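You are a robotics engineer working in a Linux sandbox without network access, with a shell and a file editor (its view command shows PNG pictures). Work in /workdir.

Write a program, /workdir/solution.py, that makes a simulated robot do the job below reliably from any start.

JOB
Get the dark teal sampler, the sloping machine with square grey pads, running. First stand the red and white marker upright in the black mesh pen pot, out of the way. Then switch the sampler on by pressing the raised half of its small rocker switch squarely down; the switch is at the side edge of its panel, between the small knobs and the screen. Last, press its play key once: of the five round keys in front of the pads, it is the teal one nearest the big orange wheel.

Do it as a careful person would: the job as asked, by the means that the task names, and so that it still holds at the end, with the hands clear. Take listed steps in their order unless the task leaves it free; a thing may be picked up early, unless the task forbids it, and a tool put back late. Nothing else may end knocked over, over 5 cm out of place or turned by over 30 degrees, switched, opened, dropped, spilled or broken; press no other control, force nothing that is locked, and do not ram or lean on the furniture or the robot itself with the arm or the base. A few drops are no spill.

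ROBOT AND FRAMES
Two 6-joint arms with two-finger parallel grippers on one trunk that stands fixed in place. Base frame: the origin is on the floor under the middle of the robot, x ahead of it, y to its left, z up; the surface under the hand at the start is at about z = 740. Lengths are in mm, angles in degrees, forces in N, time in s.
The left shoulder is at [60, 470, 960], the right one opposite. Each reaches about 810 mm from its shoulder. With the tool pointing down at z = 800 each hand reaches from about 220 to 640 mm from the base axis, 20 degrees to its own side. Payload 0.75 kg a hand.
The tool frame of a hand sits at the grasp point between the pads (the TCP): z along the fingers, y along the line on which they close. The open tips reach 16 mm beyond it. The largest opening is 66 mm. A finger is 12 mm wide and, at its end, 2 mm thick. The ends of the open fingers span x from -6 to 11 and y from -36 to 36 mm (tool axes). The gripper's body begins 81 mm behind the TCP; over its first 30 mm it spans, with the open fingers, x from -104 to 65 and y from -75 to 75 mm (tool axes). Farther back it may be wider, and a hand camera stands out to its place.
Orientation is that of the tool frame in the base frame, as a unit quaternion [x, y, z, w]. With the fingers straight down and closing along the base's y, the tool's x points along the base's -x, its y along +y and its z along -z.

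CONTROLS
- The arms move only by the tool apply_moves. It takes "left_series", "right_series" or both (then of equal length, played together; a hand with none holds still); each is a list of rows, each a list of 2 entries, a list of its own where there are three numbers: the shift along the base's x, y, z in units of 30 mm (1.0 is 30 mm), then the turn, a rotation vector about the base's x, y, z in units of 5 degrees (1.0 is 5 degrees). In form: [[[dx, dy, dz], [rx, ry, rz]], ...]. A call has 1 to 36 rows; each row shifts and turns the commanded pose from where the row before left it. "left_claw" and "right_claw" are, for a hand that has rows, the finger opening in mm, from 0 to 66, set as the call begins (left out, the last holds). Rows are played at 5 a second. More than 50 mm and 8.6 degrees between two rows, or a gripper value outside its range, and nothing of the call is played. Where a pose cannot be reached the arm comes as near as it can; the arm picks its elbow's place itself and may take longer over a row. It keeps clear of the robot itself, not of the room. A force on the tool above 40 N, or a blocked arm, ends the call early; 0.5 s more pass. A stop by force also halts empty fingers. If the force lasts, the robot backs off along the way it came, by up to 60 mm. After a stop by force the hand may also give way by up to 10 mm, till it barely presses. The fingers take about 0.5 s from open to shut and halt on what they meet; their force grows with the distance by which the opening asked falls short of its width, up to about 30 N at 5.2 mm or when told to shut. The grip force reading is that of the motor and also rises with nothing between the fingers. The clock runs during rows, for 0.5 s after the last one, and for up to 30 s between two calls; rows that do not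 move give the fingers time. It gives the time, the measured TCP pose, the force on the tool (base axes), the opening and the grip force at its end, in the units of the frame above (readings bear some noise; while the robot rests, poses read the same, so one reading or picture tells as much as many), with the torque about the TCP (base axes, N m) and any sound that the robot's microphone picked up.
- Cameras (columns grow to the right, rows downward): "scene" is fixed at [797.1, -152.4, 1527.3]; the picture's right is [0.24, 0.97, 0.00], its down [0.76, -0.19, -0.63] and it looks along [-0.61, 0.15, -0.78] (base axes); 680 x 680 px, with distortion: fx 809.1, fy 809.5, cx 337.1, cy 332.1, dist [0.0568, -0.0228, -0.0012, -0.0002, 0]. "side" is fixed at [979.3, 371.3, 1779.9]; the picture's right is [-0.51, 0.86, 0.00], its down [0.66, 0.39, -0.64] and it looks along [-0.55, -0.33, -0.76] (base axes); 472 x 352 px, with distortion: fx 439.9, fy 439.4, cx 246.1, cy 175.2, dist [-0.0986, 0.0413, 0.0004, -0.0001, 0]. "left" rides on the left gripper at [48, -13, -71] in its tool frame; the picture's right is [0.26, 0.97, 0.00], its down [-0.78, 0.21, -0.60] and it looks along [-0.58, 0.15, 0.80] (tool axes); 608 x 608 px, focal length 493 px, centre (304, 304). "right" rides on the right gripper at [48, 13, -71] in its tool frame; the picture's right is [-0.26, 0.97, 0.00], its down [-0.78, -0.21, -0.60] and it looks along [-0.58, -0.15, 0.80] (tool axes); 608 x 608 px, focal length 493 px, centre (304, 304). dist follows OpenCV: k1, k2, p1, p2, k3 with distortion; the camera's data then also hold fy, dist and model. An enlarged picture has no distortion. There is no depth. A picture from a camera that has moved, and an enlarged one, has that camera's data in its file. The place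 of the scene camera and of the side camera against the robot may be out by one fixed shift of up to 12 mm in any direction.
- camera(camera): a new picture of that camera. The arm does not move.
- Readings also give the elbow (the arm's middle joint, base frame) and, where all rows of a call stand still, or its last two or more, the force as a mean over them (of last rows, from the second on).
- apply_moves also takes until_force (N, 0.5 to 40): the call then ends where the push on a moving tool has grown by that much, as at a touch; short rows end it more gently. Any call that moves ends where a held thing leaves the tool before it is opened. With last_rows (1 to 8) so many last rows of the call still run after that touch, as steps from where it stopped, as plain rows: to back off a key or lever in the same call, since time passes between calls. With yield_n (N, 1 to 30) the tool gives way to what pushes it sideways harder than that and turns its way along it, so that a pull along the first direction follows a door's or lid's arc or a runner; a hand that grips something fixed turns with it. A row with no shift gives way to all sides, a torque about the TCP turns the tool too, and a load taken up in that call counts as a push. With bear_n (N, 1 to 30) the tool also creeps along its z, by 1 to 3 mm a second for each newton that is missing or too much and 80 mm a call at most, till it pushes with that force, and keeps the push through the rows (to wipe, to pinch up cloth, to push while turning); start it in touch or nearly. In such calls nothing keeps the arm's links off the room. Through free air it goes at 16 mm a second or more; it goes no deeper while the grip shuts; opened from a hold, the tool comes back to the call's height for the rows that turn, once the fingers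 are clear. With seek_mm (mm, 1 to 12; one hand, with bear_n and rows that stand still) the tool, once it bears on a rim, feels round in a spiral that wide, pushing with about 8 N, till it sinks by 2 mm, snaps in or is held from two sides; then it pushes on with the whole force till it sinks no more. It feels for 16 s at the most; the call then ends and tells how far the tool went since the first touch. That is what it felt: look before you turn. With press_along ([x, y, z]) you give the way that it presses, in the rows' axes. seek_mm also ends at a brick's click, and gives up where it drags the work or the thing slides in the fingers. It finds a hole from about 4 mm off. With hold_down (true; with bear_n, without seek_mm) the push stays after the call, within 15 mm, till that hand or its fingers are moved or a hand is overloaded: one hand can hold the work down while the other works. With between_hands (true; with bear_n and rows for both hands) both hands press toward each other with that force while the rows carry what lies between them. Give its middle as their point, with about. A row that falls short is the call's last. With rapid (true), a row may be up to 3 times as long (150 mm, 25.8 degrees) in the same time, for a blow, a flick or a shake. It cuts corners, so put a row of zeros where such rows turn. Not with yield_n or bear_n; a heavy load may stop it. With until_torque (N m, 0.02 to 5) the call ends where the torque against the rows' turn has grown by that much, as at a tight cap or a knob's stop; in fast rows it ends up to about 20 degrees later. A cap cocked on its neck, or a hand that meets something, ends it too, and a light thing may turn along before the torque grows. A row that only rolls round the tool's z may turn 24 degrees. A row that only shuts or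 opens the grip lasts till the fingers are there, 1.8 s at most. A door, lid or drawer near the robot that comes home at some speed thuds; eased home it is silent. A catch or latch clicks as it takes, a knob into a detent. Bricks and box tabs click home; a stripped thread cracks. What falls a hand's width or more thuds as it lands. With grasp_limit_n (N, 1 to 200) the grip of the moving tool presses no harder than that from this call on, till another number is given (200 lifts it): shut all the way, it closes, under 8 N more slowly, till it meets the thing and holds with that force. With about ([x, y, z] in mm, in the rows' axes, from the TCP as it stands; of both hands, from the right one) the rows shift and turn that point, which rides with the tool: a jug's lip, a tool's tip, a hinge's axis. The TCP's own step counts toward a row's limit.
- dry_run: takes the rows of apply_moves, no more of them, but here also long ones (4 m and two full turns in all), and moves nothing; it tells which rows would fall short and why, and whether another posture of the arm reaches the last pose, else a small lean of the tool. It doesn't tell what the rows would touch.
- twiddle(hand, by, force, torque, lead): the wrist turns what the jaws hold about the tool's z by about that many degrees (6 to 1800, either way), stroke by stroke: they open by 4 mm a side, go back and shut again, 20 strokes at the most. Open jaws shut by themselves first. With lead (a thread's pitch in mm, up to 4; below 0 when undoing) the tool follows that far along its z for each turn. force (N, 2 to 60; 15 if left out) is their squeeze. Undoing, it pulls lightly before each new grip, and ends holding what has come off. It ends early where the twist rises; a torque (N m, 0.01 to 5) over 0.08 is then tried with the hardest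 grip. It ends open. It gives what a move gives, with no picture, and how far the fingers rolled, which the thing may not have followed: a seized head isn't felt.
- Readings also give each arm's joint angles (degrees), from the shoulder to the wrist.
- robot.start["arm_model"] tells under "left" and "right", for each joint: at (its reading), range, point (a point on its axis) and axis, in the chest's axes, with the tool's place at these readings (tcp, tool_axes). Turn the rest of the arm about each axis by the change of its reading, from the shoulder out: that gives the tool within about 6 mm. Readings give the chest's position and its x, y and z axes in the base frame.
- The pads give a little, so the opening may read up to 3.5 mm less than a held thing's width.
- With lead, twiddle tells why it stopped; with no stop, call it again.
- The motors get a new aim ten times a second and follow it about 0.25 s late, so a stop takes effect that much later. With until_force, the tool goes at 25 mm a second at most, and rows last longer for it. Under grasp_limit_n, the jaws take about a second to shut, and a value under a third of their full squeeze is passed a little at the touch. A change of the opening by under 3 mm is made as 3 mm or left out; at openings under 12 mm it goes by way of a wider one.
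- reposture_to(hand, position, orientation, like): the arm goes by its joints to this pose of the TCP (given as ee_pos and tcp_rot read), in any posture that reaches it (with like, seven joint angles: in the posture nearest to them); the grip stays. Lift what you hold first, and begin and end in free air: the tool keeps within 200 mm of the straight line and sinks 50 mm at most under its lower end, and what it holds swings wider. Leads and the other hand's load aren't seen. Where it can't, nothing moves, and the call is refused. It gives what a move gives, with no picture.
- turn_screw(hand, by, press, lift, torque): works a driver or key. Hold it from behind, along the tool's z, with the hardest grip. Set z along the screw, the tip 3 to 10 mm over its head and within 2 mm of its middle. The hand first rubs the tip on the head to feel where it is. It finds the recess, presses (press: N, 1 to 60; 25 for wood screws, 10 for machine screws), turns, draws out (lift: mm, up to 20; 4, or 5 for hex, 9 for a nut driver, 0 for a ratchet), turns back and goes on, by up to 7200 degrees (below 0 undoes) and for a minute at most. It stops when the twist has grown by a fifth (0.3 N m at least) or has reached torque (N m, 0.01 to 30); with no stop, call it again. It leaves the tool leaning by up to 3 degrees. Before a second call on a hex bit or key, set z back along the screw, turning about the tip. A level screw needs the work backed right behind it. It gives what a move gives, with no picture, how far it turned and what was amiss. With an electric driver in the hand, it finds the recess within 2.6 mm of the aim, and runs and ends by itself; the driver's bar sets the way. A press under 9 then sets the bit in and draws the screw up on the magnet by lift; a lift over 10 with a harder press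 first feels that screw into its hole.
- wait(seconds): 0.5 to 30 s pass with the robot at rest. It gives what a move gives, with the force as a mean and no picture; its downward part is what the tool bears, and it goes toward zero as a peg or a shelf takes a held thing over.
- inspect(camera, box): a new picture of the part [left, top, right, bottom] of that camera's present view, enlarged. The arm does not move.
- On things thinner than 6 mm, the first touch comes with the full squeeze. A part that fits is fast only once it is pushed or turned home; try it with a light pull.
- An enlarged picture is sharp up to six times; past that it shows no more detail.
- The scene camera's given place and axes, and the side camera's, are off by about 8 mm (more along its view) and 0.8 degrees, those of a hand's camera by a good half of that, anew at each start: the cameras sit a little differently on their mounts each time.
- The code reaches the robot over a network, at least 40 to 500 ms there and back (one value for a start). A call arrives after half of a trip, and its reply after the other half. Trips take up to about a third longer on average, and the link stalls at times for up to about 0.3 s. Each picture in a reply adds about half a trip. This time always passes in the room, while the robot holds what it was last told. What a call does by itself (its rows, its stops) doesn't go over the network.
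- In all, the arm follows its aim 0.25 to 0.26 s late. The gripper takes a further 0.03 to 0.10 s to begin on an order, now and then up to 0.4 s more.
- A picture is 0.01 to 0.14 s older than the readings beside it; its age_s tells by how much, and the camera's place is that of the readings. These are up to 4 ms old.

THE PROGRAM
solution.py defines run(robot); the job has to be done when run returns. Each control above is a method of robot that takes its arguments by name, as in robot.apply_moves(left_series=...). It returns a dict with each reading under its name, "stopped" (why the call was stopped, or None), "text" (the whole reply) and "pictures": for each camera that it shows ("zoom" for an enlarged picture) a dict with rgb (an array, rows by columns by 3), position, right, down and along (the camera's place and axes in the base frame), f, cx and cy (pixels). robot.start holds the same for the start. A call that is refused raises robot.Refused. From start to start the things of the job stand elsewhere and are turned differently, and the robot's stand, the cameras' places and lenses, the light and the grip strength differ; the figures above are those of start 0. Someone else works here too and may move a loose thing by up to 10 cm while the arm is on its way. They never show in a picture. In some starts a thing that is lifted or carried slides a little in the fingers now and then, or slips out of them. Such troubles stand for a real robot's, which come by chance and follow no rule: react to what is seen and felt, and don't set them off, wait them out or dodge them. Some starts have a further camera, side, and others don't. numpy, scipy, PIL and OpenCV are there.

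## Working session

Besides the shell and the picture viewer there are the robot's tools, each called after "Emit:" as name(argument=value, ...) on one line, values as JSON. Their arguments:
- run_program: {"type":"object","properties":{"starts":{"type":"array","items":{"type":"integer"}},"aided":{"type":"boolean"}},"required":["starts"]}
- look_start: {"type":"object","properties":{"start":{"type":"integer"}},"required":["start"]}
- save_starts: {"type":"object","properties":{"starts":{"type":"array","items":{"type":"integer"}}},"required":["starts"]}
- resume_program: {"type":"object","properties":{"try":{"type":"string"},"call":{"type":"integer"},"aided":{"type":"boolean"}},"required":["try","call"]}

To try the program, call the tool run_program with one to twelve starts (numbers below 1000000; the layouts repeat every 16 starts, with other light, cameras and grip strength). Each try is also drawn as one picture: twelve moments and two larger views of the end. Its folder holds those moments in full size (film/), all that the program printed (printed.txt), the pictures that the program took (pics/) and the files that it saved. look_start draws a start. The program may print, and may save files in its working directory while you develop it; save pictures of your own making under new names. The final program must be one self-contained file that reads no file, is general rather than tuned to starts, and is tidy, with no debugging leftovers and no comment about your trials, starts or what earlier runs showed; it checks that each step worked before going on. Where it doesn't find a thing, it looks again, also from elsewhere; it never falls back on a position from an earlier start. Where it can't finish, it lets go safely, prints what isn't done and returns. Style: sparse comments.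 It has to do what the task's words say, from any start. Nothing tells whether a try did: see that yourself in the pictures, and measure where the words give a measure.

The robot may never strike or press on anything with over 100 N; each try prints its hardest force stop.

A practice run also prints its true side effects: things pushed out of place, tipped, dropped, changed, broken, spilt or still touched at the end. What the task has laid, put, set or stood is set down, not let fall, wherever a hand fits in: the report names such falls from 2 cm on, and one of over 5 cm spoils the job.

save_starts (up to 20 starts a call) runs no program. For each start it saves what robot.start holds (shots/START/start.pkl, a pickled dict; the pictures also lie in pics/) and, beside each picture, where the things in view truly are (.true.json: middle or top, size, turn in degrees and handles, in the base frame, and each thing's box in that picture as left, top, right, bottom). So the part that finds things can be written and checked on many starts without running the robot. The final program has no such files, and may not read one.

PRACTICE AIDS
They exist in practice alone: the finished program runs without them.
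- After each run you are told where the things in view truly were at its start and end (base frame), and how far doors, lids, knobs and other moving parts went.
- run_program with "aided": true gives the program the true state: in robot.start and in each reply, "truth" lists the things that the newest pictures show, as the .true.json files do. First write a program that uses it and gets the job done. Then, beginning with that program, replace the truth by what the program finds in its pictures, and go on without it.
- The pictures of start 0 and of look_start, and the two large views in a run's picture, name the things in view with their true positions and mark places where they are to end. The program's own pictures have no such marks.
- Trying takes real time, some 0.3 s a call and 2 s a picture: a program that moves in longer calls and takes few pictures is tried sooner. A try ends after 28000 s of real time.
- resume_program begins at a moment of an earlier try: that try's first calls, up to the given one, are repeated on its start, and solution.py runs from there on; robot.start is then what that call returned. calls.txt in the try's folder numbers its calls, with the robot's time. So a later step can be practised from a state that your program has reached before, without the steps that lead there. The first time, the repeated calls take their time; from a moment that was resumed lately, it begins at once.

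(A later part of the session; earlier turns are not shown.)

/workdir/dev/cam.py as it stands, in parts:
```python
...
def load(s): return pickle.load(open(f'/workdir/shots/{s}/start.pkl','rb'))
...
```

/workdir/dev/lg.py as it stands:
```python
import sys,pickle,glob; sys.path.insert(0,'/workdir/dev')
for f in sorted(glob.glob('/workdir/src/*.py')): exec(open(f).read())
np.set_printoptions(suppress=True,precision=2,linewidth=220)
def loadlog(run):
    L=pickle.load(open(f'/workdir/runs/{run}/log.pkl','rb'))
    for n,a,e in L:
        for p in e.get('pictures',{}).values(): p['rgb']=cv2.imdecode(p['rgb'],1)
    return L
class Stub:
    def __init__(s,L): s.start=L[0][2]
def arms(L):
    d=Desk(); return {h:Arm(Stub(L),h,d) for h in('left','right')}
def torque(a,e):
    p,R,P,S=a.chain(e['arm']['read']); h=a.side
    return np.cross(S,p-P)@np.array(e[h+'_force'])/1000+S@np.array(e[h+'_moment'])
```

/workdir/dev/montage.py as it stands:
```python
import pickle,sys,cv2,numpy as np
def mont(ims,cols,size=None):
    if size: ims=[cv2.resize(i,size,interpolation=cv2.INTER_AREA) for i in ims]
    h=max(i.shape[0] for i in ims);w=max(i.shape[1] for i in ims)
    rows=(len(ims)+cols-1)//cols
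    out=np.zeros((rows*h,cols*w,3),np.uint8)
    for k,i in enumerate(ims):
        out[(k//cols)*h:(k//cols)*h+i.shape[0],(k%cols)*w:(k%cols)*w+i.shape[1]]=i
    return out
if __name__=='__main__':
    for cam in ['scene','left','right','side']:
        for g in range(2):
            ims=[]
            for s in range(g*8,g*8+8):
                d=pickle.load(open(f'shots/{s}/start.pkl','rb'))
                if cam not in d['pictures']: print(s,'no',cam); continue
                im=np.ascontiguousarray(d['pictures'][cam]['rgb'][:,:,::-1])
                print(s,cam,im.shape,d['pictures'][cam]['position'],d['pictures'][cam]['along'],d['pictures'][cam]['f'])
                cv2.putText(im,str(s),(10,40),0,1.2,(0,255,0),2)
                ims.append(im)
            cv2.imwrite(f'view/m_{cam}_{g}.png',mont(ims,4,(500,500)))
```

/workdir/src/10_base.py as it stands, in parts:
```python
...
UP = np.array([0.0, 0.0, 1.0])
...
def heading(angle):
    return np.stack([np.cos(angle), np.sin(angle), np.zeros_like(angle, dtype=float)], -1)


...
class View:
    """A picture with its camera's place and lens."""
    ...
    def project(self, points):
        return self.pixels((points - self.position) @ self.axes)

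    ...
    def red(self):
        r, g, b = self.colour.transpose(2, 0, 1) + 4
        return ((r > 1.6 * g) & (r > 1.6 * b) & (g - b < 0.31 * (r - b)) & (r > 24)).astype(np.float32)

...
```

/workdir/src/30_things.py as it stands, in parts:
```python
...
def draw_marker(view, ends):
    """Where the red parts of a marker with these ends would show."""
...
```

View /workdir/runs/029_start15/film.png

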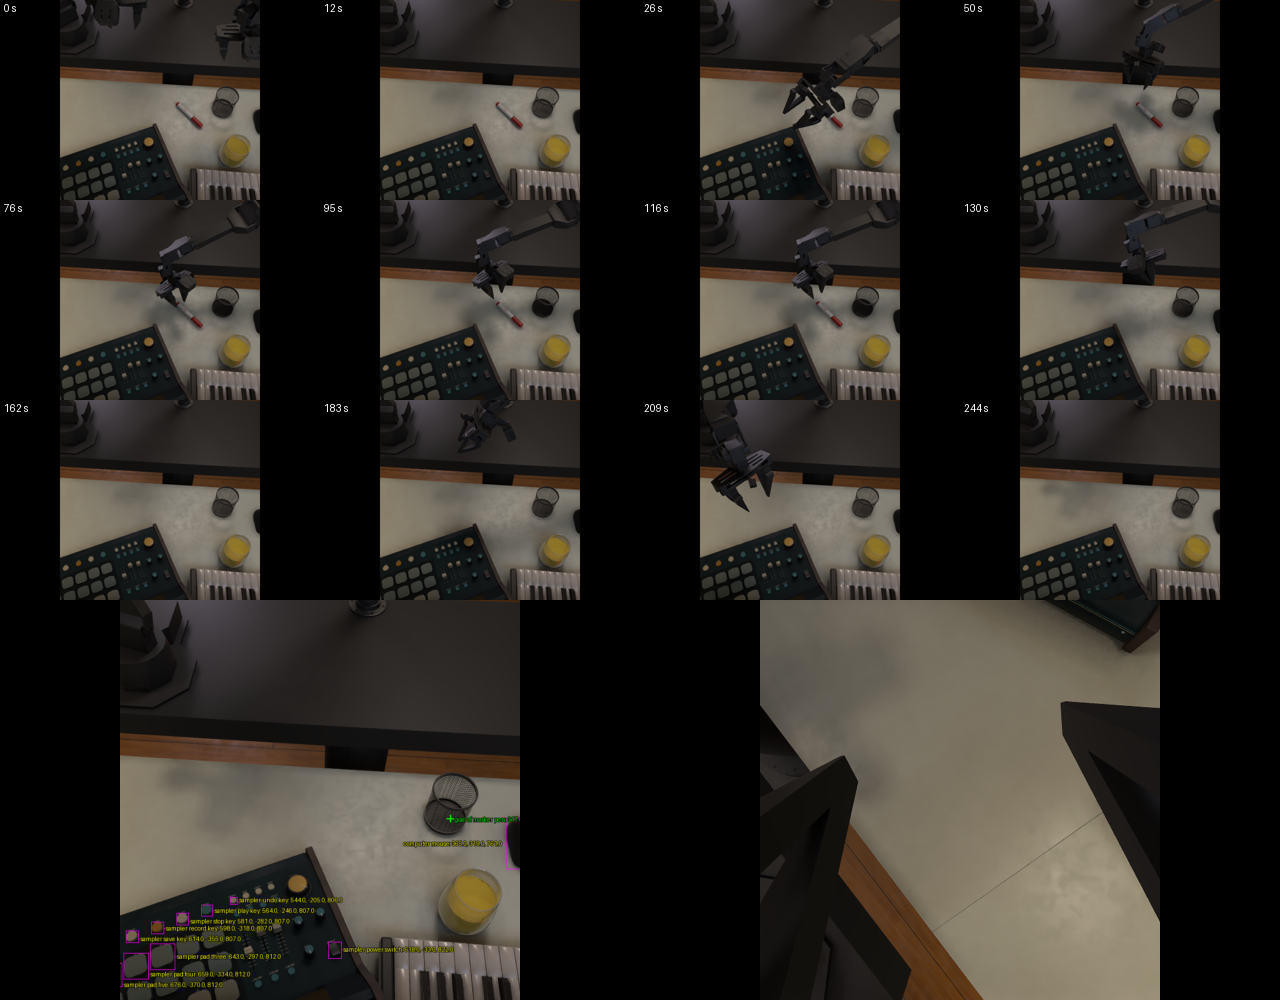

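```bash
cd /workdir/dev && cat > x1.py <<'EOF'
from lg import *
from montage import mont
L=loadlog(sys.argv[1]); a,b=int(sys.argv[2]),int(sys.argv[3]); h=sys.argv[4]
ims=[]
for i,(n,ar,e) in enumerate(L):
    if not a<=i+1<=b: continue
    T={t['name']:t for t in e.get('truth',[]) if 'centre' in t}
    print('#%d'%(i+1),n,len(ar.get(h+'_series',[])),'claw',ar.get(h+'_claw'),'t',e.get('clock'),e.get(h+'_ee_pos'),'op',e.get(h+'_opening'),'gf',e.get(h+'_grip_force'),'F',e.get(h+'_force'),T.get('marker pen',{}).get('centre'),(e.get('stopped') or '')[:50])
    if n=='camera' and str(i+1) in sys.argv[5:]: ims.append(cv2.convertScaleAbs(e['pictures'][h]['rgb'][...,::-1],alpha=1.6))
if ims: cv2.imwrite('/workdir/view/a.png',mont(ims,2))
print([ (t) for t in L[29][2].get('truth',[]) if t['name']=='marker pen'])
EOF
python3 x1.py 029_start15 26 57 left 29 40 51 54; grep -l "LOST check_hold" ../runs/*/notes.txt
```

```text
#26 apply_moves 4 claw 42.0 t 75.5 [321.1, 7.7, 774.8] op 41.9 gf 0.1 F [2.1, -7.5, 3.9] [360.0, 39.0, 749.0] 
#27 camera 0 claw None t None None op None gf None F None [360.0, 39.0, 749.0] 
#28 apply_moves 4 claw 42.0 t 77.7 [328.0, 14.8, 757.1] op 41.9 gf 0.1 F [0.1, -4.6, 6.4] [360.0, 39.0, 749.0] 
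#29 camera 0 claw None t None None op None gf None F None [360.0, 39.0, 749.0] 
#30 apply_moves 4 claw 0.0 t 79.9 [327.6, 15.7, 756.8] op 15.8 gf 19.7 F [-2.4, 3.7, 6.7] [360.0, 39.0, 749.0] 
#31 apply_moves 8 claw 0.0 t 82.2 [329.0, 13.5, 825.0] op 0.0 gf 15.4 F [2.2, -4.2, 1.3] [359.0, 40.0, 749.0] stopped in row 5 (left hand): the held thing left 
#32 reposture_to 0 claw None t 83.4 [329.1, 13.4, 824.9] op 0.0 gf 15.6 F [8.7, -18.9, -2.0] [359.0, 40.0, 749.0] 
#33 apply_moves 14 claw 66.0 t 86.9 [365.4, 62.1, 933.9] op 65.6 gf 0.0 F [14.6, -14.9, -0.9] [359.0, 40.0, 749.0] 
#34 camera 0 claw None t None None op None gf None F None [359.0, 40.0, 749.0] 
#35 apply_moves 15 claw 42.0 t 95.0 [304.6, -5.9, 811.9] op 41.6 gf 0.1 F [-8.9, 29.6, 1.8] [359.0, 40.0, 749.0] 
#36 camera 0 claw None t None None op None gf None F None [359.0, 40.0, 749.0] 
#37 apply_moves 4 claw 42.0 t 96.9 [318.1, 11.0, 775.1] op 41.6 gf 0.0 F [2.4, -7.0, 4.3] [359.0, 40.0, 749.0] 
#38 camera 0 claw None t None None op None gf None F None [359.0, 40.0, 749.0] 
#39 apply_moves 4 claw 42.0 t 98.9 [326.8, 16.0, 756.7] op 41.8 gf 0.0 F [-1.5, -1.4, 8.7] [359.0, 40.0, 749.0] 
#40 camera 0 claw None t None None op None gf None F None [359.0, 40.0, 749.0] 
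#41 apply_moves 4 claw 0.0 t 101.0 [326.8, 15.9, 756.7] op 15.8 gf 20.2 F [-6.6, 12.1, 8.2] [359.0, 40.0, 749.0] 
#42 apply_moves 8 claw 0.0 t 103.3 [327.8, 13.9, 825.7] op 0.0 gf 15.6 F [1.3, -3.8, 0.1] [356.0, 39.0, 749.0] stopped in row 5 (left hand): the held thing left 
#43 reposture_to 0 claw None t 104.5 [327.6, 13.4, 827.1] op 0.0 gf 15.4 F [-0.4, -0.4, 0.4] [356.0, 39.0, 749.0] 
#44 apply_moves 13 claw 66.0 t 107.8 [365.0, 59.7, 935.9] op 65.6 gf 0.1 F [15.4, -14.6, -0.3] [356.0, 39.0, 749.0] 
#45 camera 0 claw None t None None op None gf None F None [356.0, 39.0, 749.0] 
#46 apply_moves 15 claw 42.0 t 116.0 [302.2, -5.8, 808.2] op 41.6 gf 0.0 F [-9.3, 26.9, 2.3] [356.0, 39.0, 749.0] 
#47 camera 0 claw None t None None op None gf None F None [356.0, 39.0, 749.0] 
#48 apply_moves 4 claw 42.0 t 118.1 [316.2, 10.1, 774.6] op 41.6 gf 0.1 F [2.6, -6.4, 3.6] [356.0, 39.0, 749.0] 
#49 camera 0 claw None t None None op None gf None F None [356.0, 39.0, 749.0] 
#50 apply_moves 4 claw 42.0 t 120.0 [324.0, 14.4, 756.7] op 41.3 gf 0.0 F [-2.7, 2.8, 7.6] [356.0, 39.0, 749.0] 
#51 camera 0 claw None t None None op None gf None F None [356.0, 39.0, 749.0] 
#52 apply_moves 4 claw 0.0 t 122.2 [324.2, 14.3, 756.7] op 15.8 gf 19.7 F [-2.6, -3.7, 8.6] [357.0, 38.0, 749.0] 
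#53 apply_moves 9 claw 0.0 t 124.8 [324.3, 12.4, 860.3] op 15.7 gf 19.7 F [-2.2, 2.7, -9.4] [357.0, 37.0, 848.0] 
#54 camera 0 claw None t None None op None gf None F None [358.0, 37.0, 848.0] 
#55 apply_moves 33 claw 0.0 t 128.5 [317.4, 42.0, 903.0] op 0.0 gf 11.7 F [3.5, -8.5, 1.9] [300.0, -262.0, 25.0] stopped in row 9 (left hand): the held thing left 
#56 reposture_to 0 claw None t 129.8 [317.4, 41.7, 903.8] op 0.0 gf 10.7 F [-4.0, 10.3, -3.9] [335.0, -395.0, 8.0] 
#57 apply_moves 21 claw 66.0 t 134.8 [322.6, 189.0, 1007.7] op 65.8 gf 0.0 F [13.3, -9.0, 2.0] [335.0, -395.0, 8.0] 
[{'name': 'marker pen', 'centre': [360.0, 39.0, 749.0], 'size': [135.0, 20.0, 18.0], 'yaw': 45.0, 'tilt': 1, 'foot_top_z': [740.0, 758.0]}]
../runs/023_start11/notes.txt
../runs/023_start13/notes.txt
../runs/027_start11/notes.txt
../runs/029_start15/notes.txt
```

View /workdir/view/a.png

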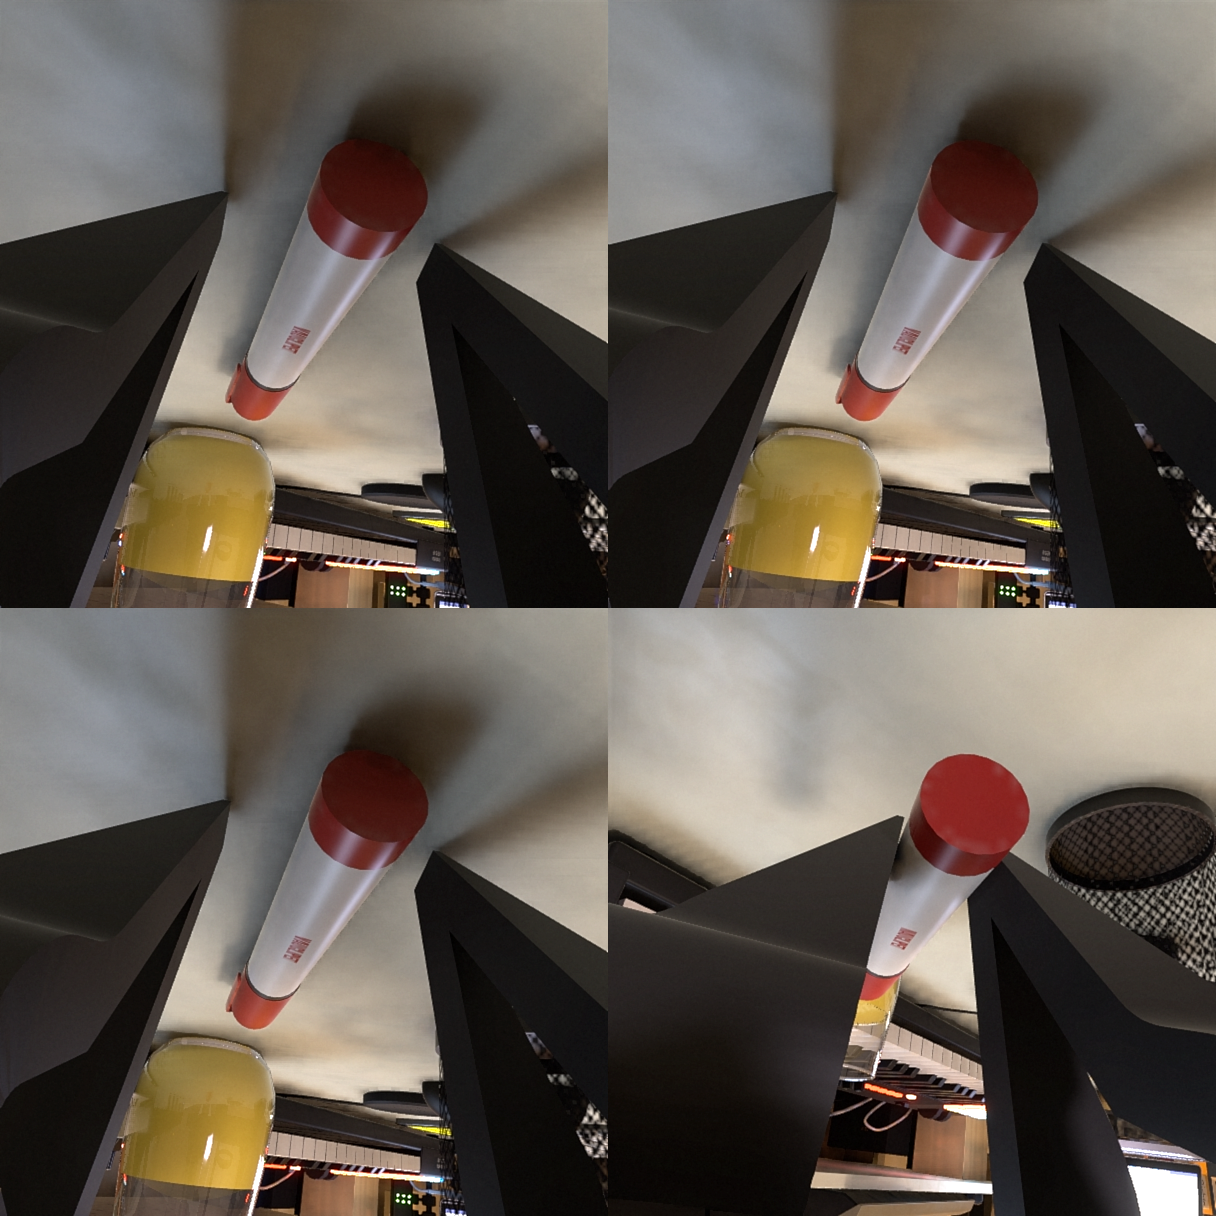

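```bash
cd /workdir/dev && cat > x2.py <<'EOF'
import pickle,glob,re,numpy as np,os
for d in sorted(glob.glob('/workdir/runs/0[2-9]*')):
    if not os.path.exists(d+'/log.pkl'): continue
    L=pickle.load(open(d+'/log.pkl','rb')); N=open(d+'/notes.txt').read().split('\n') if os.path.exists(d+'/notes.txt') else []
    for i,(n,a,e) in enumerate(L):
        for h in('left','right'):
            if n=='apply_moves' and a.get(h+'_claw')==0 and L[i-1][0]=='camera' and len(a[h+'_series'])==4 and not np.any(a[h+'_series']):
                plan=[l for l in N if 'pick plan '+h in l and int(l.split()[0][1:])<=i]
                o=[]
                for j in range(i+1,len(L)):
                    if L[j][1].get(h+'_claw',0)!=0: break
                    if L[j][0]=='apply_moves' and h+'_series' in L[j][1]:
                        o.append('%.1f'%L[j][2][h+'_opening'])
                        if L[j][2]['stopped']: o.append(L[j][2]['stopped'][11:18]+'z%.0f'%(L[j][2][h+'_ee_pos'][2]-e[h+'_ee_pos'][2])+('thud' if 'thud' in L[j][2]['text'] else ''))
                H=[re.sub(r'\s+',' ',l.split('HOLD')[1].split(']')[0]).replace('.','') for l in N if 'HOLD' in l and i<int(l.split()[0][1:])<=j]
                print(d[-11:],h[0],'op',e[h+'_opening'],'gf',e[h+'_grip_force'],re.sub(r'\s+',' ',plan[-1].split('held')[1]).replace('.','') if plan and 'held' in plan[-1] else '','|',' '.join(o[:3]+o[3:][-2:]),'|',H[:1],H[1:][-1:])
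EOF
python3 x2.py
```

```text
/021_start1 l op 15.6 gf 33.5  | 15.5 15.5 15.5 15.6 15.6 | [] []
021_start10 l op 16.4 gf 33.1  | 16.4 16.6 16.6 16.6 16.6 | [] []
021_start13 l op 0.0 gf 23.4  | 0.0 0.0 | [] []
/021_start2 l op 0.0 gf 26.0  | 0.0 0.0 | [] []
022_start13 l op 15.5 gf 33.4  [ 26 -0 3 -105 -0 35] lean -0 | 15.5 15.5 15.5 15.5 15.5 | [' [ 27 -0 2 -104 1 35'] [' [ 27 -1 -0 -102 1 39']
/022_start2 l op 15.5 gf 32.8  [ 27 -0 8 -107 -0 24] lean -14 | 15.5 15.5 15.5 15.5 15.5 | [' [ 25 0 12 -109 -0 23'] [' [ 24 1 16 -111 -2 23']
/022_start3 l op 19.2 gf 31.3  [-105 0 38 26 -0 5] lean 14 | 19.2 19.2 19.2 19.2 19.2 | [' [-102 -1 39 27 -1 1'] [' [-103 -2 40 26 -2 1']
/022_start4 r op 19.1 gf 33.0  [-101 -0 49 25 -0 0] lean -0 | 19.1 18.8 18.8 18.8 18.8 | [' [-100 0 47 26 -1 -3'] [' [-99 0 48 27 -1 0']
/022_start8 l op 15.6 gf 29.0  [ 26 -0 6 -105 0 39] lean 21 | 15.6 15.6 15.6 15.6 15.6 | [' [ 28 0 6 -103 1 38'] [' [ 24 1 15 -109 1 39']
023_start11 l op 19.1 gf 33.4  [-107 0 23 27 0 6] lean 7 | 0.0 row 6 (z79 | [] []
023_start11 l op 17.7 gf 33.2  [-107 0 23 27 -0 6] lean 7 | 17.7 17.7 17.7 17.7 17.6 | [' [-107 -0 22 27 -0 5'] [' [-107 -1 22 27 -1 4']
023_start12 l op 15.7 gf 32.5  [ 24 -0 -2 -95 -0 61] lean 0 | 15.7 15.7 15.7 15.7 15.7 | [' [ 23 0 -2 -96 -1 62'] [' [ 23 -0 -2 -96 -0 61']
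023_start13 l op 15.5 gf 32.4  [ 26 0 3 -105 0 35] lean 0 | 0.0 row 6 (z77 | [] []
023_start13 l op 15.5 gf 33.2  [ 26 0 3 -105 0 35] lean -0 | 15.5 15.5 15.5 15.5 15.5 | [' [ 27 -0 2 -104 1 35'] [' [ 26 -0 1 -104 1 37']
/023_start3 l op 19.2 gf 30.4  [-105 0 38 26 -0 5] lean 14 | 19.2 19.2 19.2 19.2 19.2 | [' [-103 1 39 27 -1 0'] [' [-102 0 38 26 -3 -5']
/023_start5 l op 18.8 gf 20.4  [-105 0 37 26 -0 4] lean -7 | 18.8 18.8 18.8 18.4 18.0 | [' [-104 1 36 27 -1 3'] [' [-103 -0 36 27 -1 1']
/023_start6 l op 15.7 gf 27.9  [ 24 -0 -2 -95 -0 61] lean 0 | 15.6 15.6 15.6 15.6 15.6 | [' [ 23 -0 -2 -96 -0 61'] [' [ 21 -0 -2 -98 0 62']
027_start11 l op 19.1 gf 33.2  [-107 -0 23 27 0 6] lean 7 | 0.0 row 8 (z102 | [] []
027_start11 l op 15.4 gf 33.4  [ 26 0 4 -105 -0 37] lean -7 | 15.4 15.4 15.4 15.4 15.4 | [' [ 26 -0 4 -105 -1 36'] [' [ 26 0 2 -103 -1 43']
027_start12 l op 15.7 gf 32.8  [ 24 0 -2 -95 0 61] lean 0 | 15.7 15.4 15.4 15.4 15.4 | [' [ 23 -0 -3 -96 0 61'] [' [ 23 -0 -2 -96 0 61']
027_start14 l op 18.5 gf 27.1  [-105 -0 38 26 0 5] lean -14 | 18.5 18.2 18.2 18.2 18.2 | [' [-105 -2 38 25 -1 4'] [' [-105 -2 39 25 -1 4']
/027_start4 r op 18.8 gf 33.4  [-101 -0 49 25 -0 0] lean -0 | 18.8 18.8 18.8 18.8 18.8 | [' [-97 1 45 26 0 -10'] [' [-89 2 56 27 0 -14']
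/027_start6 l op 15.7 gf 28.0  [ 24 0 -2 -95 0 61] lean 0 | 15.7 15.6 15.6 15.6 15.6 | [' [ 25 0 -3 -94 0 61'] [' [ 24 -0 -4 -93 0 64']
/027_start7 l op 19.2 gf 21.2  [-101 0 49 25 0 0] lean -0 | 19.2 19.0 19.0 19.0 19.0 | [' [-99 0 48 26 -2 -3'] [' [-98 -1 50 27 -2 -2']
029_start15 l op 15.8 gf 19.7  [ 24 0 -2 -95 0 61] lean 0 | 0.0 row 5 (z68 | [] []
029_start15 l op 15.8 gf 20.2  [ 24 0 -2 -95 0 61] lean 0 | 0.0 row 5 (z69 | [] []
029_start15 l op 15.8 gf 19.7  [ 24 0 -2 -95 0 61] lean 0 | 15.7 0.0 row 9 (z146thud | [' [ 23 -0 -4 -90 1 71'] []
029_start17 l op 19.0 gf 32.9  [-105 -0 35 26 -0 3] lean 0 | 19.0 19.0 19.0 19.0 19.0 | [' [-104 -1 35 27 -2 2'] [' [-103 0 36 27 -1 1']
029_start18 l op 18.7 gf 32.1  [-107 -0 25 27 -0 9] lean 21 | 18.7 18.7 18.7 18.7 18.7 | [' [-105 -0 27 28 -1 5'] [' [-105 -0 27 28 -2 4']
029_start19 l op 19.0 gf 32.9  [-105 0 38 26 -0 5] lean 14 | 19.0 18.9 18.9 18.7 18.7 | [' [-102 0 39 27 -2 -0'] [' [-99 -1 46 27 -2 -3']
029_start20 r op 15.6 gf 32.8  [ 26 0 3 -105 0 35] lean 0 | 15.6 15.6 15.6 15.6 15.6 | [' [ 28 0 2 -103 -2 35'] [' [ 25 0 0 -29 -2 124']
029_start20 r op 16.7 gf 33.3  [-95 -0 61 24 -0 -2] lean 0 | 16.7 16.7 16.7 16.7 16.7 | [' [-95 -0 61 23 1 -4'] [' [-86 1 72 23 1 -7']
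029_start24 l op 15.6 gf 27.4  [ 26 0 6 -105 -0 39] lean 21 | 15.6 15.6 15.6 15.6 15.6 | [' [ 26 0 9 -106 0 39'] [' [ 26 -0 6 -104 -1 44']
```

```bash
cd /workdir && grep -v "reply \[\]" runs/029_start20/notes.txt | sed 's/ band .*//' | cut -c1-200 | grep -v "^#[0-9]* t=[0-9]* \(fit\|sightings\|pick plan left\|press plan\)" | sed -n 14,120p
```

```text
#21 t=48 find_pot [501.  -40.  739.6] 0.79 m [288. -66. 749.]/31 p [512. -55. 789.]/41
#22 t=55 travel r [ 47.3  12.1 104.5  32.9  53.9  85.1] at [290.9 -90.  933.4] miss [1.5 1.7 1.1]
#23 t=55 find_marker [275.3 -56.1 748.6] m [288. -66. 749.]/31 p [512. -55. 789.]/41
#23 t=55 pick plan right 10 [312.3 -32.7 757.8] held [-101.   -0.   49.   25.    0.    0.] lean 0
#23 t=55 pick plan right 10 [312.3 -32.7 757.8] held [-101.   -0.   49.   25.    0.    0.] lean 0
#25 t=67 travel r [  55.8   61.9   37.3    8.3  100.  -156.5] at [330.8 -21.3 813.7] miss [ 0.3 -0.1 -0.1]
#26 t=67 MARK 0.00 [275.3 -56.1 748.6] ax [85. 53.  0.] moved [0. 0.] m [360. -86. 749.]/25 p [512. -55. 789.]/41
#26 t=67 LOST follow_marker
#28 t=70 reply ['stopped in row 2 (right hand): the force on the tool passed its limit at 40 N (the readings are from after the stop); the commande']
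#29 t=71 anchor right True aim-read [  0.1 -21.2  -0.5  -0.5  -2.   -1.5]
#30 t=72 line r [330.5 -21.2 813.8] miss [-0.2  0.3  0.9] [0.1 0.  0.2] F [-10.4, -14.5, 2.1] op 42.2 el 37
#31 t=79 travel r [  76.4   16.1   98.9  -32.3   55.6 -125.8] at [251.9 -48.2 931.7] miss [-0.4 -0.8  0.4]
#32 t=79 find_marker False m [360. -86. 749.]/25 p [512. -55. 789.]/41
#33 t=83 travel r [  70.    30.2   54.6  -22.    97.5 -115. ] at [ 296.4  -34.  1030.3] miss [-1.4 -0.6 -0.6]
#34 t=83 find_marker [347.5 -73.8 748.6] m [360. -86. 749.]/25 p [512. -55. 789.]/41
#34 t=83 pick plan right 31 [309.3 -92.7 757.5] held [  26.    0.    3. -105.    0.   35.] lean 0
#34 t=83 pick plan right 31 [309.3 -92.7 757.5] held [  26.    0.    3. -105.    0.   35.] lean 0
#35 t=92 travel r [ 61.1  23.9 108.  -13.2  37.2  44.5] at [296.5 -98.7 815.7] miss [0.3 0.4 0.1]
#36 t=92 MARK 0.94 [349.4 -73.1 748.8] ax [90. 44. -0.] moved [2.1 2.1] m [360. -86. 749.]/25 p [512. -55. 789.]/41
#37 t=94 line r [306.4 -94.1 778.8] miss [0.9 0.6 1.4] [-0.2 -0.3  0. ] F [-8.3, -11.2, 5.5] op 42.2 el 106
#38 t=94 MARK 0.96 [349.2 -73.  749. ] ax [90. 44. -0.] moved [0.4 0.3] m [360. -86. 749.]/25 p [512. -55. 789.]/41
#39 t=95 line r [310.8 -91.5 757.5] miss [0.7 1.2 1.7] [ 0.4 -0.1 -0. ] F [-5.3, -8.7, 6.8] op 42.2 el 105
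#40 t=95 MARK 0.94 [348.8 -73.  749.7] ax [90. 44. -0.] moved [0.8 0.8] m [360. -86. 749.]/25 p [512. -55. 789.]/41
#42 t=99 line r [312.7 -89.9 858.7] miss [ 0.  -0.9 -1.5] [-0.1  0.2  0.2] F [-0.8, -2.2, -10.8] op 15.6 el 103
#43 t=99 MARK 0.95 [349.4 -73.2 848.3] ax [90. 43. -0.] moved [1.6 1.1] m [360. -85. 848.]/25 p [512. -55. 789.]/41
#43 t=99 HOLD [  28.    0.    2. -103.   -2.   35.] 15.6
#44 t=106 travel r [ 69.4  48.8  55.3 -76.4  86.2 -77.3] at [437.3 -16.7 986.8] miss [-0.4  0.  -4.7]
#45 t=106 MARK 0.66 [446.3 -21.4 945.2] ax [  -2.   -1. -100.] moved [1.6 1.5] m [457. -32. 947.]/-106 p [512. -55. 789.]/41
#45 t=106 MARK 0.65 [466.7 -28.7 946.7] ax [ 28. -12. -95.] moved [9.8 6.9] m [457. -32. 947.]/-106 p [512. -55. 789.]/41
#45 t=106 MARK 0.76 [493.9 -37.9 964.1] ax [ 71. -26. -65.] moved [17.8 26.9] m [457. -32. 947.]/-106 p [512. -55. 789.]/41
#45 t=106 MARK 0.31 [475.9 -32.5 951.1] ax [ 94. -32. -13.] moved [39.7  8.5] m [457. -32. 947.]/-106 p [512. -55. 789.]/41
#45 t=106 MARK 0.63 [439.4 -19.1 944.6] ax [-14.   3. -99.] moved [ 6.6 22.9] m [457. -32. 947.]/-106 p [512. -55. 789.]/41
#45 t=106 HOLD [ 23.   0.   3. -37.  -2. 124.] 15.6
#45 t=106 find_pot [500.  -35.  739.6] 0.24 m [457. -32. 947.]/-106 p [512. -55. 789.]/41
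#46 t=113 travel r [  5.  -16.5 102.7  -0.   93.9  -0.1] at [ 329.4 -446.9 1084.2] miss [-0.6 -0.4 -1. ]
#48 t=113 find_pot [511.  -63.  739.6] 0.76 m [ 367. -457. 1065.]/3
#48 t=113 POTSTAYS False
#49 t=120 travel r [  50.7   30.1   52.4  -17.7   78.1 -138.8] at [ 463.9  -71.7 1050.3] miss [ 0.5 -1.1  0.2]
#50 t=120 MARK 0.95 [490.1 -67.7 994.3] ax [   6.    1. -100.] moved [3.9 8.4] m [ 448.  -88. 1016.]/-171 p [512. -55. 789.]/41
#50 t=120 HOLD [ 25.   0.  -0. -29.  -2. 124.] 15.6
#50 t=120 find_pot [523.  -60.  739.6] 0.04 m [ 448.  -88. 1016.]/-171 p [512. -55. 789.]/41
#51 t=127 travel r [  5.  -16.5 102.7  -0.   93.9  -0.1] at [ 331.2 -446.3 1085.5] miss [1.2 0.2 0.3]
#53 t=127 find_pot [511.  -63.  739.6] 0.76 m [ 369. -457. 1066.]/3
#53 t=127 POTSTAYS True
#54 t=134 travel r [  48.7   34.6   55.   -17.7   70.7 -138.5] at [489.9 -66.4 996.4] miss [0.2 0.4 0.1]
#55 t=136 line r [482.4 -68.  972.3] miss [-0.3 -0.9  1.2] [ 0.  -0.1 -0. ] F [19.5, 22.3, 3.3] op 15.6 el 62
#56 t=138 line r [482.4 -68.  892.3] miss [0.1 0.2 0.3] [ 0.1 -0.  -0.4] F [3.5, 3.9, 6.4] op 15.6 el 71
#57 t=138 MARK 0.94 [508.1 -64.5 835.6] ax [   5.    1. -100.] moved [0.6 0.6] m [466. -85. 858.]/-171 p [512. -55. 789.]/41
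#57 t=138 HOLD [ 25.   0.   0. -29.  -2. 124.] 15.6
#58 t=140 line r [482.4 -68.  868.8] miss [-0.4  0.2  0.1] [-0.1  0.1 -0.1] F [2.0, 3.5, 7.5] op 15.6 el 72
#60 t=143 line r [456.2 -71.8 942.7] miss [ 1.2 -0.2  0.6] [0.1 0.4 0.1] F [-0.5, -1.5, -9.5] op 41.5 el 73
#61 t=145 travel r [  50.4   31.9   60.4  -25.9   72.8 -103.2] at [482.4 -91.3 996.6] miss [ 1.1 -0.7 -0.3]
#62 t=145 find_pot [501.  -42.  739.6] 0.56 m [ 449. -113.  750.]/175 p [512. -55. 789.]/41
#63 t=149 travel r [  39.2   16.9   90.5    5.8   32.8 -168.7] at [ 485.1 -108.7  986.4] miss [-0.5 -0.4 -0.8]
#64 t=149 find_pot [505.  -35.  739.6] 0.52 m [ 449. -113.  750.]/175 p [512. -55. 789.]/41
#64 t=149 STANDS False m [ 449. -113.  750.]/175 p [512. -55. 789.]/41
#65 t=154 travel r [  64.    18.7  103.9  -82.5   38.5 -106.5] at [403.  -50.1 966.3] miss [ 0.9 -0.8  1.3]
#66 t=154 find_pot [503.  -40.  739.6] 0.59 m [ 449. -113.  750.]/175 p [512. -55. 789.]/41
#66 t=154 STANDS False m [ 449. -113.  750.]/175 p [512. -55. 789.]/41
#66 t=154 STANDS False m [ 449. -113.  750.]/175 p [512. -55. 789.]/41
#67 t=157 travel r [  67.2   19.9   92.9  -31.4   57.  -127.9] at [326.2 -62.9 930.5] miss [ 0.2 -1.1 -0.8]
#68 t=157 find_marker False m [ 449. -113.  750.]/175 p [512. -55. 789.]/41
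#69 t=161 travel r [  61.2   37.2   42.6  -22.4  102.1 -117.3] at [ 373.6  -55.1 1029.4] miss [ 0.5 -0.6 -1.5]
#70 t=161 find_marker False m [ 449. -113.  750.]/175 p [512. -55. 789.]/41
#72 t=171 travel r [  5.  -16.5 102.7  -0.   93.9  -0.1] at [ 330.7 -447.3 1085.6] miss [ 0.7 -0.8  0.4]
#74 t=171 find_marker False m [ 449. -113.  750.]/175
#74 t=171 find_marker False m [ 449. -113.  750.]/175
#75 t=176 travel l [ 44.8  20.3  67.3   2.  117.4   4.7] at [ 321.7  200.9 1051.4] miss [-0.2 -0.1 -1.1]
#76 t=176 find_marker False m [ 449. -113.  750.]/175
#77 t=181 travel l [ 47.7  24.5  61.9  26.   79.6 103. ] at [ 349.9   23.3 1051.2] miss [ 0.2 -0.1 -2.1]
#78 t=181 find_marker [ 445.1 -145.5  748.6] m [ 449. -113.  750.]/175
#79 t=186 travel l [  5.  -16.5 102.6  -0.   93.9  -0. ] at [ 331.6  446.7 1084.9] miss [ 1.6  0.2 -0.3]
#80 t=190 travel r [28.2 20.5 92.  31.1 56.8 89.2] at [ 447.5 -165.5  932.2] miss [ 1.2 -0.6  0.3]
#81 t=190 find_marker [ 439.2 -101.   748.6] m [ 449. -113.  750.]/175 p [512. -55. 789.]/41
#81 t=190 pick plan right 7 [394.2 -98.  758. ] held [-95.  -0.  61.  24.  -0.  -2.] lean 0
#81 t=190 pick plan right 7 [394.2 -98.  758. ] held [-95.  -0.  61.  24.  -0.  -2.] lean 0
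#82 t=194 travel r [ 60.8  31.8  99.1 -38.3  43.1  91.6] at [365.1 -95.7 812.1] miss [-0.9  0.5  1.2]
#83 t=194 MARK 0.91 [ 439.2 -100.   748.8] ax [-100.    6.    1.] moved [1.4 1.2] m [ 449. -113.  750.]/175 p [512. -55. 789.]/41
#84 t=196 line r [383.8 -96.6 777.4] miss [-1.4 -1.2 -1.1] [-0.2  0.1  0.2] F [-8.9, -11.9, 5.9] op 41.5 el 97
#85 t=196 MARK 0.91 [ 439.4 -100.   749. ] ax [-100.    6.    1.] moved [0.3 0.5] m [ 449. -113.  750.]/175 p [512. -55. 789.]/41
#86 t=198 line r [394.4 -97.4 758. ] miss [-1.   0.4  0.5] [-0.3 -0.1  0.1] F [-9.7, -12.3, 8.4] op 41.5 el 95
#87 t=198 MARK 0.93 [439.5 -99.9 748.9] ax [-100.    6.    1.] moved [0.2 0.1] m [ 449. -113.  750.]/175 p [512. -55. 789.]/41
#89 t=202 line r [393.7 -96.4 858.5] miss [ 0.2 -0.3 -2.5] [-0.1  0.3  0. ] F [-1.7, -1.6, -10.8] op 16.7 el 94
#90 t=202 MARK 0.92 [439.2 -99.5 847.7] ax [-100.    7.    1.] moved [1.5 1.6] m [ 449. -113.  848.]/174 p [512. -55. 789.]/41
#90 t=202 HOLD [-95.  -0.  61.  23.   1.  -4.] 16.7
#91 t=210 travel r [ 65.9  35.8  66.3 -63.5  72.2 -86.2] at [ 442.6  -28.2 1008.3] miss [-0.7  0.7 -1.9]
#92 t=210 MARK 0.92 [456.8 -32.  964.6] ax [-11.   2.  99.] moved [14.4  1.8] m [460. -44. 962.]/-16 p [512. -55. 789.]/41
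#92 t=210 HOLD [-87.  -0.  73.  23.   1.  -5.] 16.7
#92 t=210 find_pot [509.  -33.  739.6] 0.10 m [460. -44. 962.]/-16 p [512. -55. 789.]/41
#93 t=216 travel r [  5.  -16.5 102.7  -0.   93.9  -0.1] at [ 330.1 -445.9 1085.2] miss [0.1 0.6 0. ]
#95 t=216 find_pot [511.  -63.  739.6] 0.77 m [ 367. -455. 1055.]/-177
#95 t=216 POTSTAYS True
#96 t=222 travel r [ 64.3  35.7  61.5 -55.2  73.3 -93.5] at [ 444.8  -29.3 1014.4] miss [-1.1 -0.  -1.7]
#97 t=222 MARK 0.92 [453.4 -32.2 970.1] ax [ -1.   0. 100.] moved [0.8 1.3] m [457. -44. 967.]/-12 p [512. -55. 789.]/41
#97 t=222 HOLD [-86.   0.  72.  23.   1.  -7.] 16.7
#97 t=222 find_pot [498.  -28.  739.6] 0.09 m [457. -44. 967.]/-12 p [512. -55. 789.]/41
#98 t=228 travel r [  5.  -16.5 102.7  -0.   93.9  -0.1] at [ 330.1 -446.7 1085.7] miss [ 0.1 -0.2  0.5]
#100 t=228 find_pot [511.  -63.  739.6] 0.77 m [ 367. -455. 1056.]/-177
#100 t=228 POTSTAYS True
#101 t=235 travel r [ 59.3  40.7  59.3 -55.7  67.6 -94.1] at [495.2 -37.8 980.6] miss [ 1.2  0.1 -0.8]
#102 t=236 line r [494.2 -37.7 960.6] miss [0.5 0.4 0.9] [-0.2  0.   0.4] F [2.6, 4.8, 6.5] op 16.7 el 61
#103 t=238 line r [494.2 -37.7 880.6] miss [-0.9  1.   1. ] [-0.1  0.2 -0.1] F [1.9, 4.2, 5.7] op 16.7 el 66
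#104 t=238 MARK 0.91 [501.5 -39.8 837.4] ax [ -0.   1. 100.] moved [0.6 0.4] m [506. -53. 834.]/-9 p [512. -55. 789.]/41
#104 t=238 HOLD [-86.   1.  72.  23.   1.  -7.] 16.7
#105 t=240 line r [494.2 -37.7 856.5] miss [-1.   0.9  2.5] [-0.2 -0.1  0.3] F [0.2, 3.4, 5.6] op 16.7 el 67
#107 t=244 line r [446.  -29.  911.2] miss [-0.4 -0.8 -1.7] [-0.2  0.3 -0.1] F [12.1, 21.2, -6.1] op 41.5 el 71
#108 t=246 travel r [  52.4   34.4   56.1  -25.6   74.4 -104.2] at [473.7 -70.3 996.6] miss [-0.6 -1.5 -0.3]
```

View /workdir/runs/029_start20/film.png

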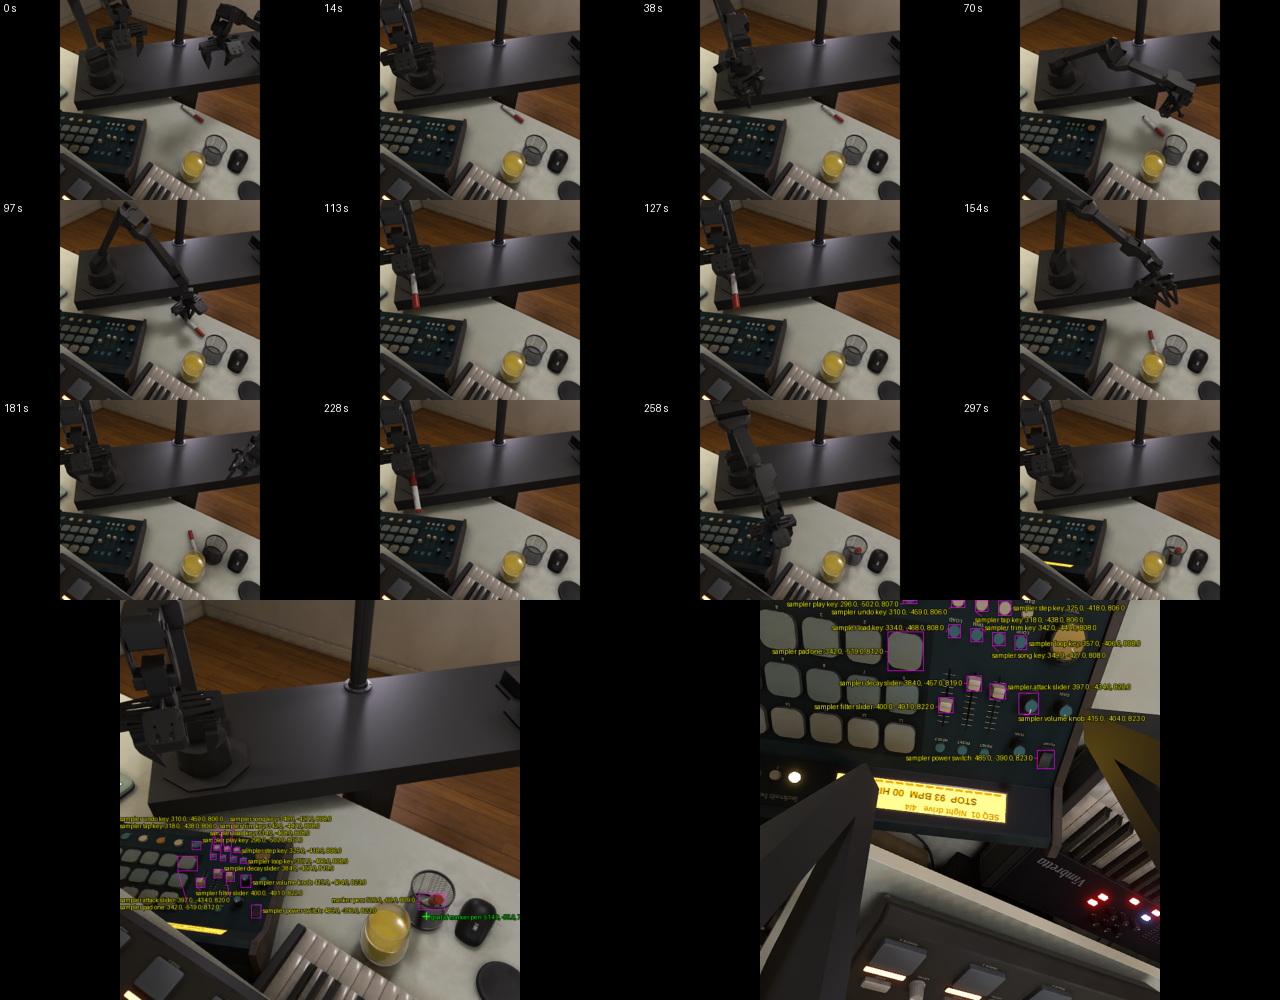

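```bash
cd /workdir/dev && cat > hv4.py <<'EOF'
from lg import *
from montage import mont
ims=[]
for spec in sys.argv[1:]:
    run,ks=spec.split(':'); L=loadlog(run)
    for k in map(int,ks.split(',')):
        e=L[k-1][2]; s=e['snap']
        v=View(e['pictures'][s['side']]); v.position,v.axes=s['pos'],s['axes']; p,R=s['pose']
        im=cv2.convertScaleAbs(v.rgb[...,::-1],alpha=1.5)
        if len(s['load']):
            d=draw_marker(v,p+s['load'][[0,-1]]@R.T); cs,_=cv2.findContours(d,cv2.RETR_LIST,cv2.CHAIN_APPROX_NONE); cv2.drawContours(im,cs,-1,(0,255,0),1)
        cs,_=cv2.findContours(v.red().astype(np.uint8),cv2.RETR_LIST,cv2.CHAIN_APPROX_NONE); cv2.drawContours(im,cs,-1,(255,255,0),1)
        ring=heading(np.arange(28)*np.pi/14)
        for h in (3,96.5):
            for u in v.project(s['pot']+h*UP+38.5*ring):
                if np.isfinite(u).all(): cv2.circle(im,tuple(int(x) for x in u),2,(0,255,255),-1)
        cv2.putText(im,run[4:]+' #%d'%k,(5,20),0,0.7,(255,255,255),2)
        ims.append(cv2.resize(im,(456,456),interpolation=cv2.INTER_AREA))
cv2.imwrite('/workdir/view/a.png',mont(ims,3))
EOF
python3 hv4.py 029_start20:43,45,50,57,92,97; for s in 17 18 19 24; do grep -h "HOLD\|POTST\|find_pot\|MARK" ../runs/029_start$s/notes.txt | cut -c1-150 | sed -n '6,14p'; echo; done
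```

```text
#33 t=80 MARK 0.94 [341.9  66.9 854.9] ax [65. 76.  1.] moved [1.3 2. ] m [345.  65. 854.]/51 p [265. 255. 789.]/27
#33 t=80 HOLD [-104.   -1.   35.   27.   -2.    2.] 19.0
#35 t=87 MARK 0.94 [314.2 286.3 952.9] ax [ -0.  -0. 100.] moved [0.7 1.1] m [313. 288. 953.]/-111 p [265. 255. 789.]/27
#35 t=87 HOLD [-103.   -1.   35.   27.   -2.    1.] 19.0
#35 t=87 find_pot [276.  257.  738.9] 0.19 m [313. 288. 953.]/-111 p [265. 255. 789.]/27
#38 t=92 find_pot [273.  248.  738.9] 0.52 m [ 369.  445. 1066.]/177 p [265. 255. 789.]/27
#38 t=92 POTSTAYS True
#42 t=100 MARK 0.94 [266.1 255.5 835. ] ax [  1.   1. 100.] moved [0.8 0.4] m [266. 256. 834.]/-122 p [265. 255. 789.]/27
#42 t=100 HOLD [-103.    0.   36.   27.   -1.    1.] 19.0

#33 t=84 MARK 0.92 [295.9 131.7 853.9] ax [-93. -37.   4.] moved [1.  3.9] m [304. 139. 851.]/-157 p [305. 251. 789.]/153
#33 t=84 HOLD [-105.   -0.   27.   28.   -1.    5.] 18.7
#35 t=92 MARK 0.97 [303.1 286.3 957.9] ax [ -4. -22.  98.] moved [0.7 1.5] m [306. 288. 955.]/-96 p [305. 251. 789.]/153
#35 t=92 HOLD [-104.   -0.   27.   28.   -1.    3.] 18.7
#35 t=92 find_pot [295.  231.  738.9] 0.00 m [306. 288. 955.]/-96 p [305. 251. 789.]/153
#38 t=99 find_pot [302.  244.  738.9] 0.68 m [ 373.  450. 1067.]/177 p [305. 251. 789.]/153
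#38 t=99 POTSTAYS True
#42 t=109 MARK 0.97 [297.5 231.6 835.4] ax [ -3. -22.  98.] moved [0.4 0.5] m [301. 232. 833.]/-97 p [305. 251. 789.]/153
#42 t=109 HOLD [-105.   -0.   27.   28.   -2.    4.] 18.7

#33 t=85 MARK 0.89 [331.5 118.  849.1] ax [-100.   -3.    5.] moved [2.2 5.6] m [333. 117. 848.]/-178 p [272. 219. 789.]/96
#33 t=85 HOLD [-102.    0.   39.   27.   -2.   -0.] 19.0
#35 t=94 MARK 0.97 [298.1 268.3 951.2] ax [  4.   9. 100.] moved [9.6 3.8] m [296. 264. 950.]/66 p [272. 219. 789.]/96
#35 t=94 HOLD [-99.  -0.  47.  26.  -1.  -4.] 18.9
#35 t=94 find_pot [271. 223. 738.] 0.23 m [296. 264. 950.]/66 p [272. 219. 789.]/96
#38 t=100 find_pot [272. 205. 738.] 0.64 m [ 368.  439. 1061.]/176
#38 t=100 POTSTAYS True
#40 t=107 MARK 0.97 [301.5 269.6 957.6] ax [ -1.  -2. 100.] moved [1.5 1.3] m [298. 264. 956.]/-121 p [272. 219. 789.]/96
#40 t=107 HOLD [-99.  -0.  46.  27.  -2.  -3.] 18.7

#32 t=80 MARK 0.96 [240.3  66.7 851.9] ax [ -8. 100.   0.] moved [1.1 0.8] m [231.  59. 850.]/93 p [278. 234. 789.]/121
#32 t=80 HOLD [  26.    0.    9. -106.    0.   39.] 15.6
#34 t=88 MARK 0.98 [305.5 295.9 951.4] ax [  -1.   -5. -100.] moved [2.1 6.2] m [301. 286. 949.]/-92 p [278. 234. 789.]/121
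#34 t=88 HOLD [  26.   -0.    7. -104.   -1.   45.] 15.6
#34 t=88 find_pot [271. 235. 740.] 0.00 m [301. 286. 949.]/-92 p [278. 234. 789.]/121
#37 t=94 find_pot [281. 254. 740.] 0.68 m [ 369.  430. 1058.]/-7 p [278. 234. 789.]/121
#37 t=94 POTSTAYS True
#41 t=105 MARK 0.97 [289.  246.7 836.7] ax [  -1.   -6. -100.] moved [0.2 0.8] m [283. 237. 834.]/-101 p [278. 234. 789.]/121
#41 t=105 HOLD [  26.   -0.    6. -104.   -1.   44.] 15.6
```

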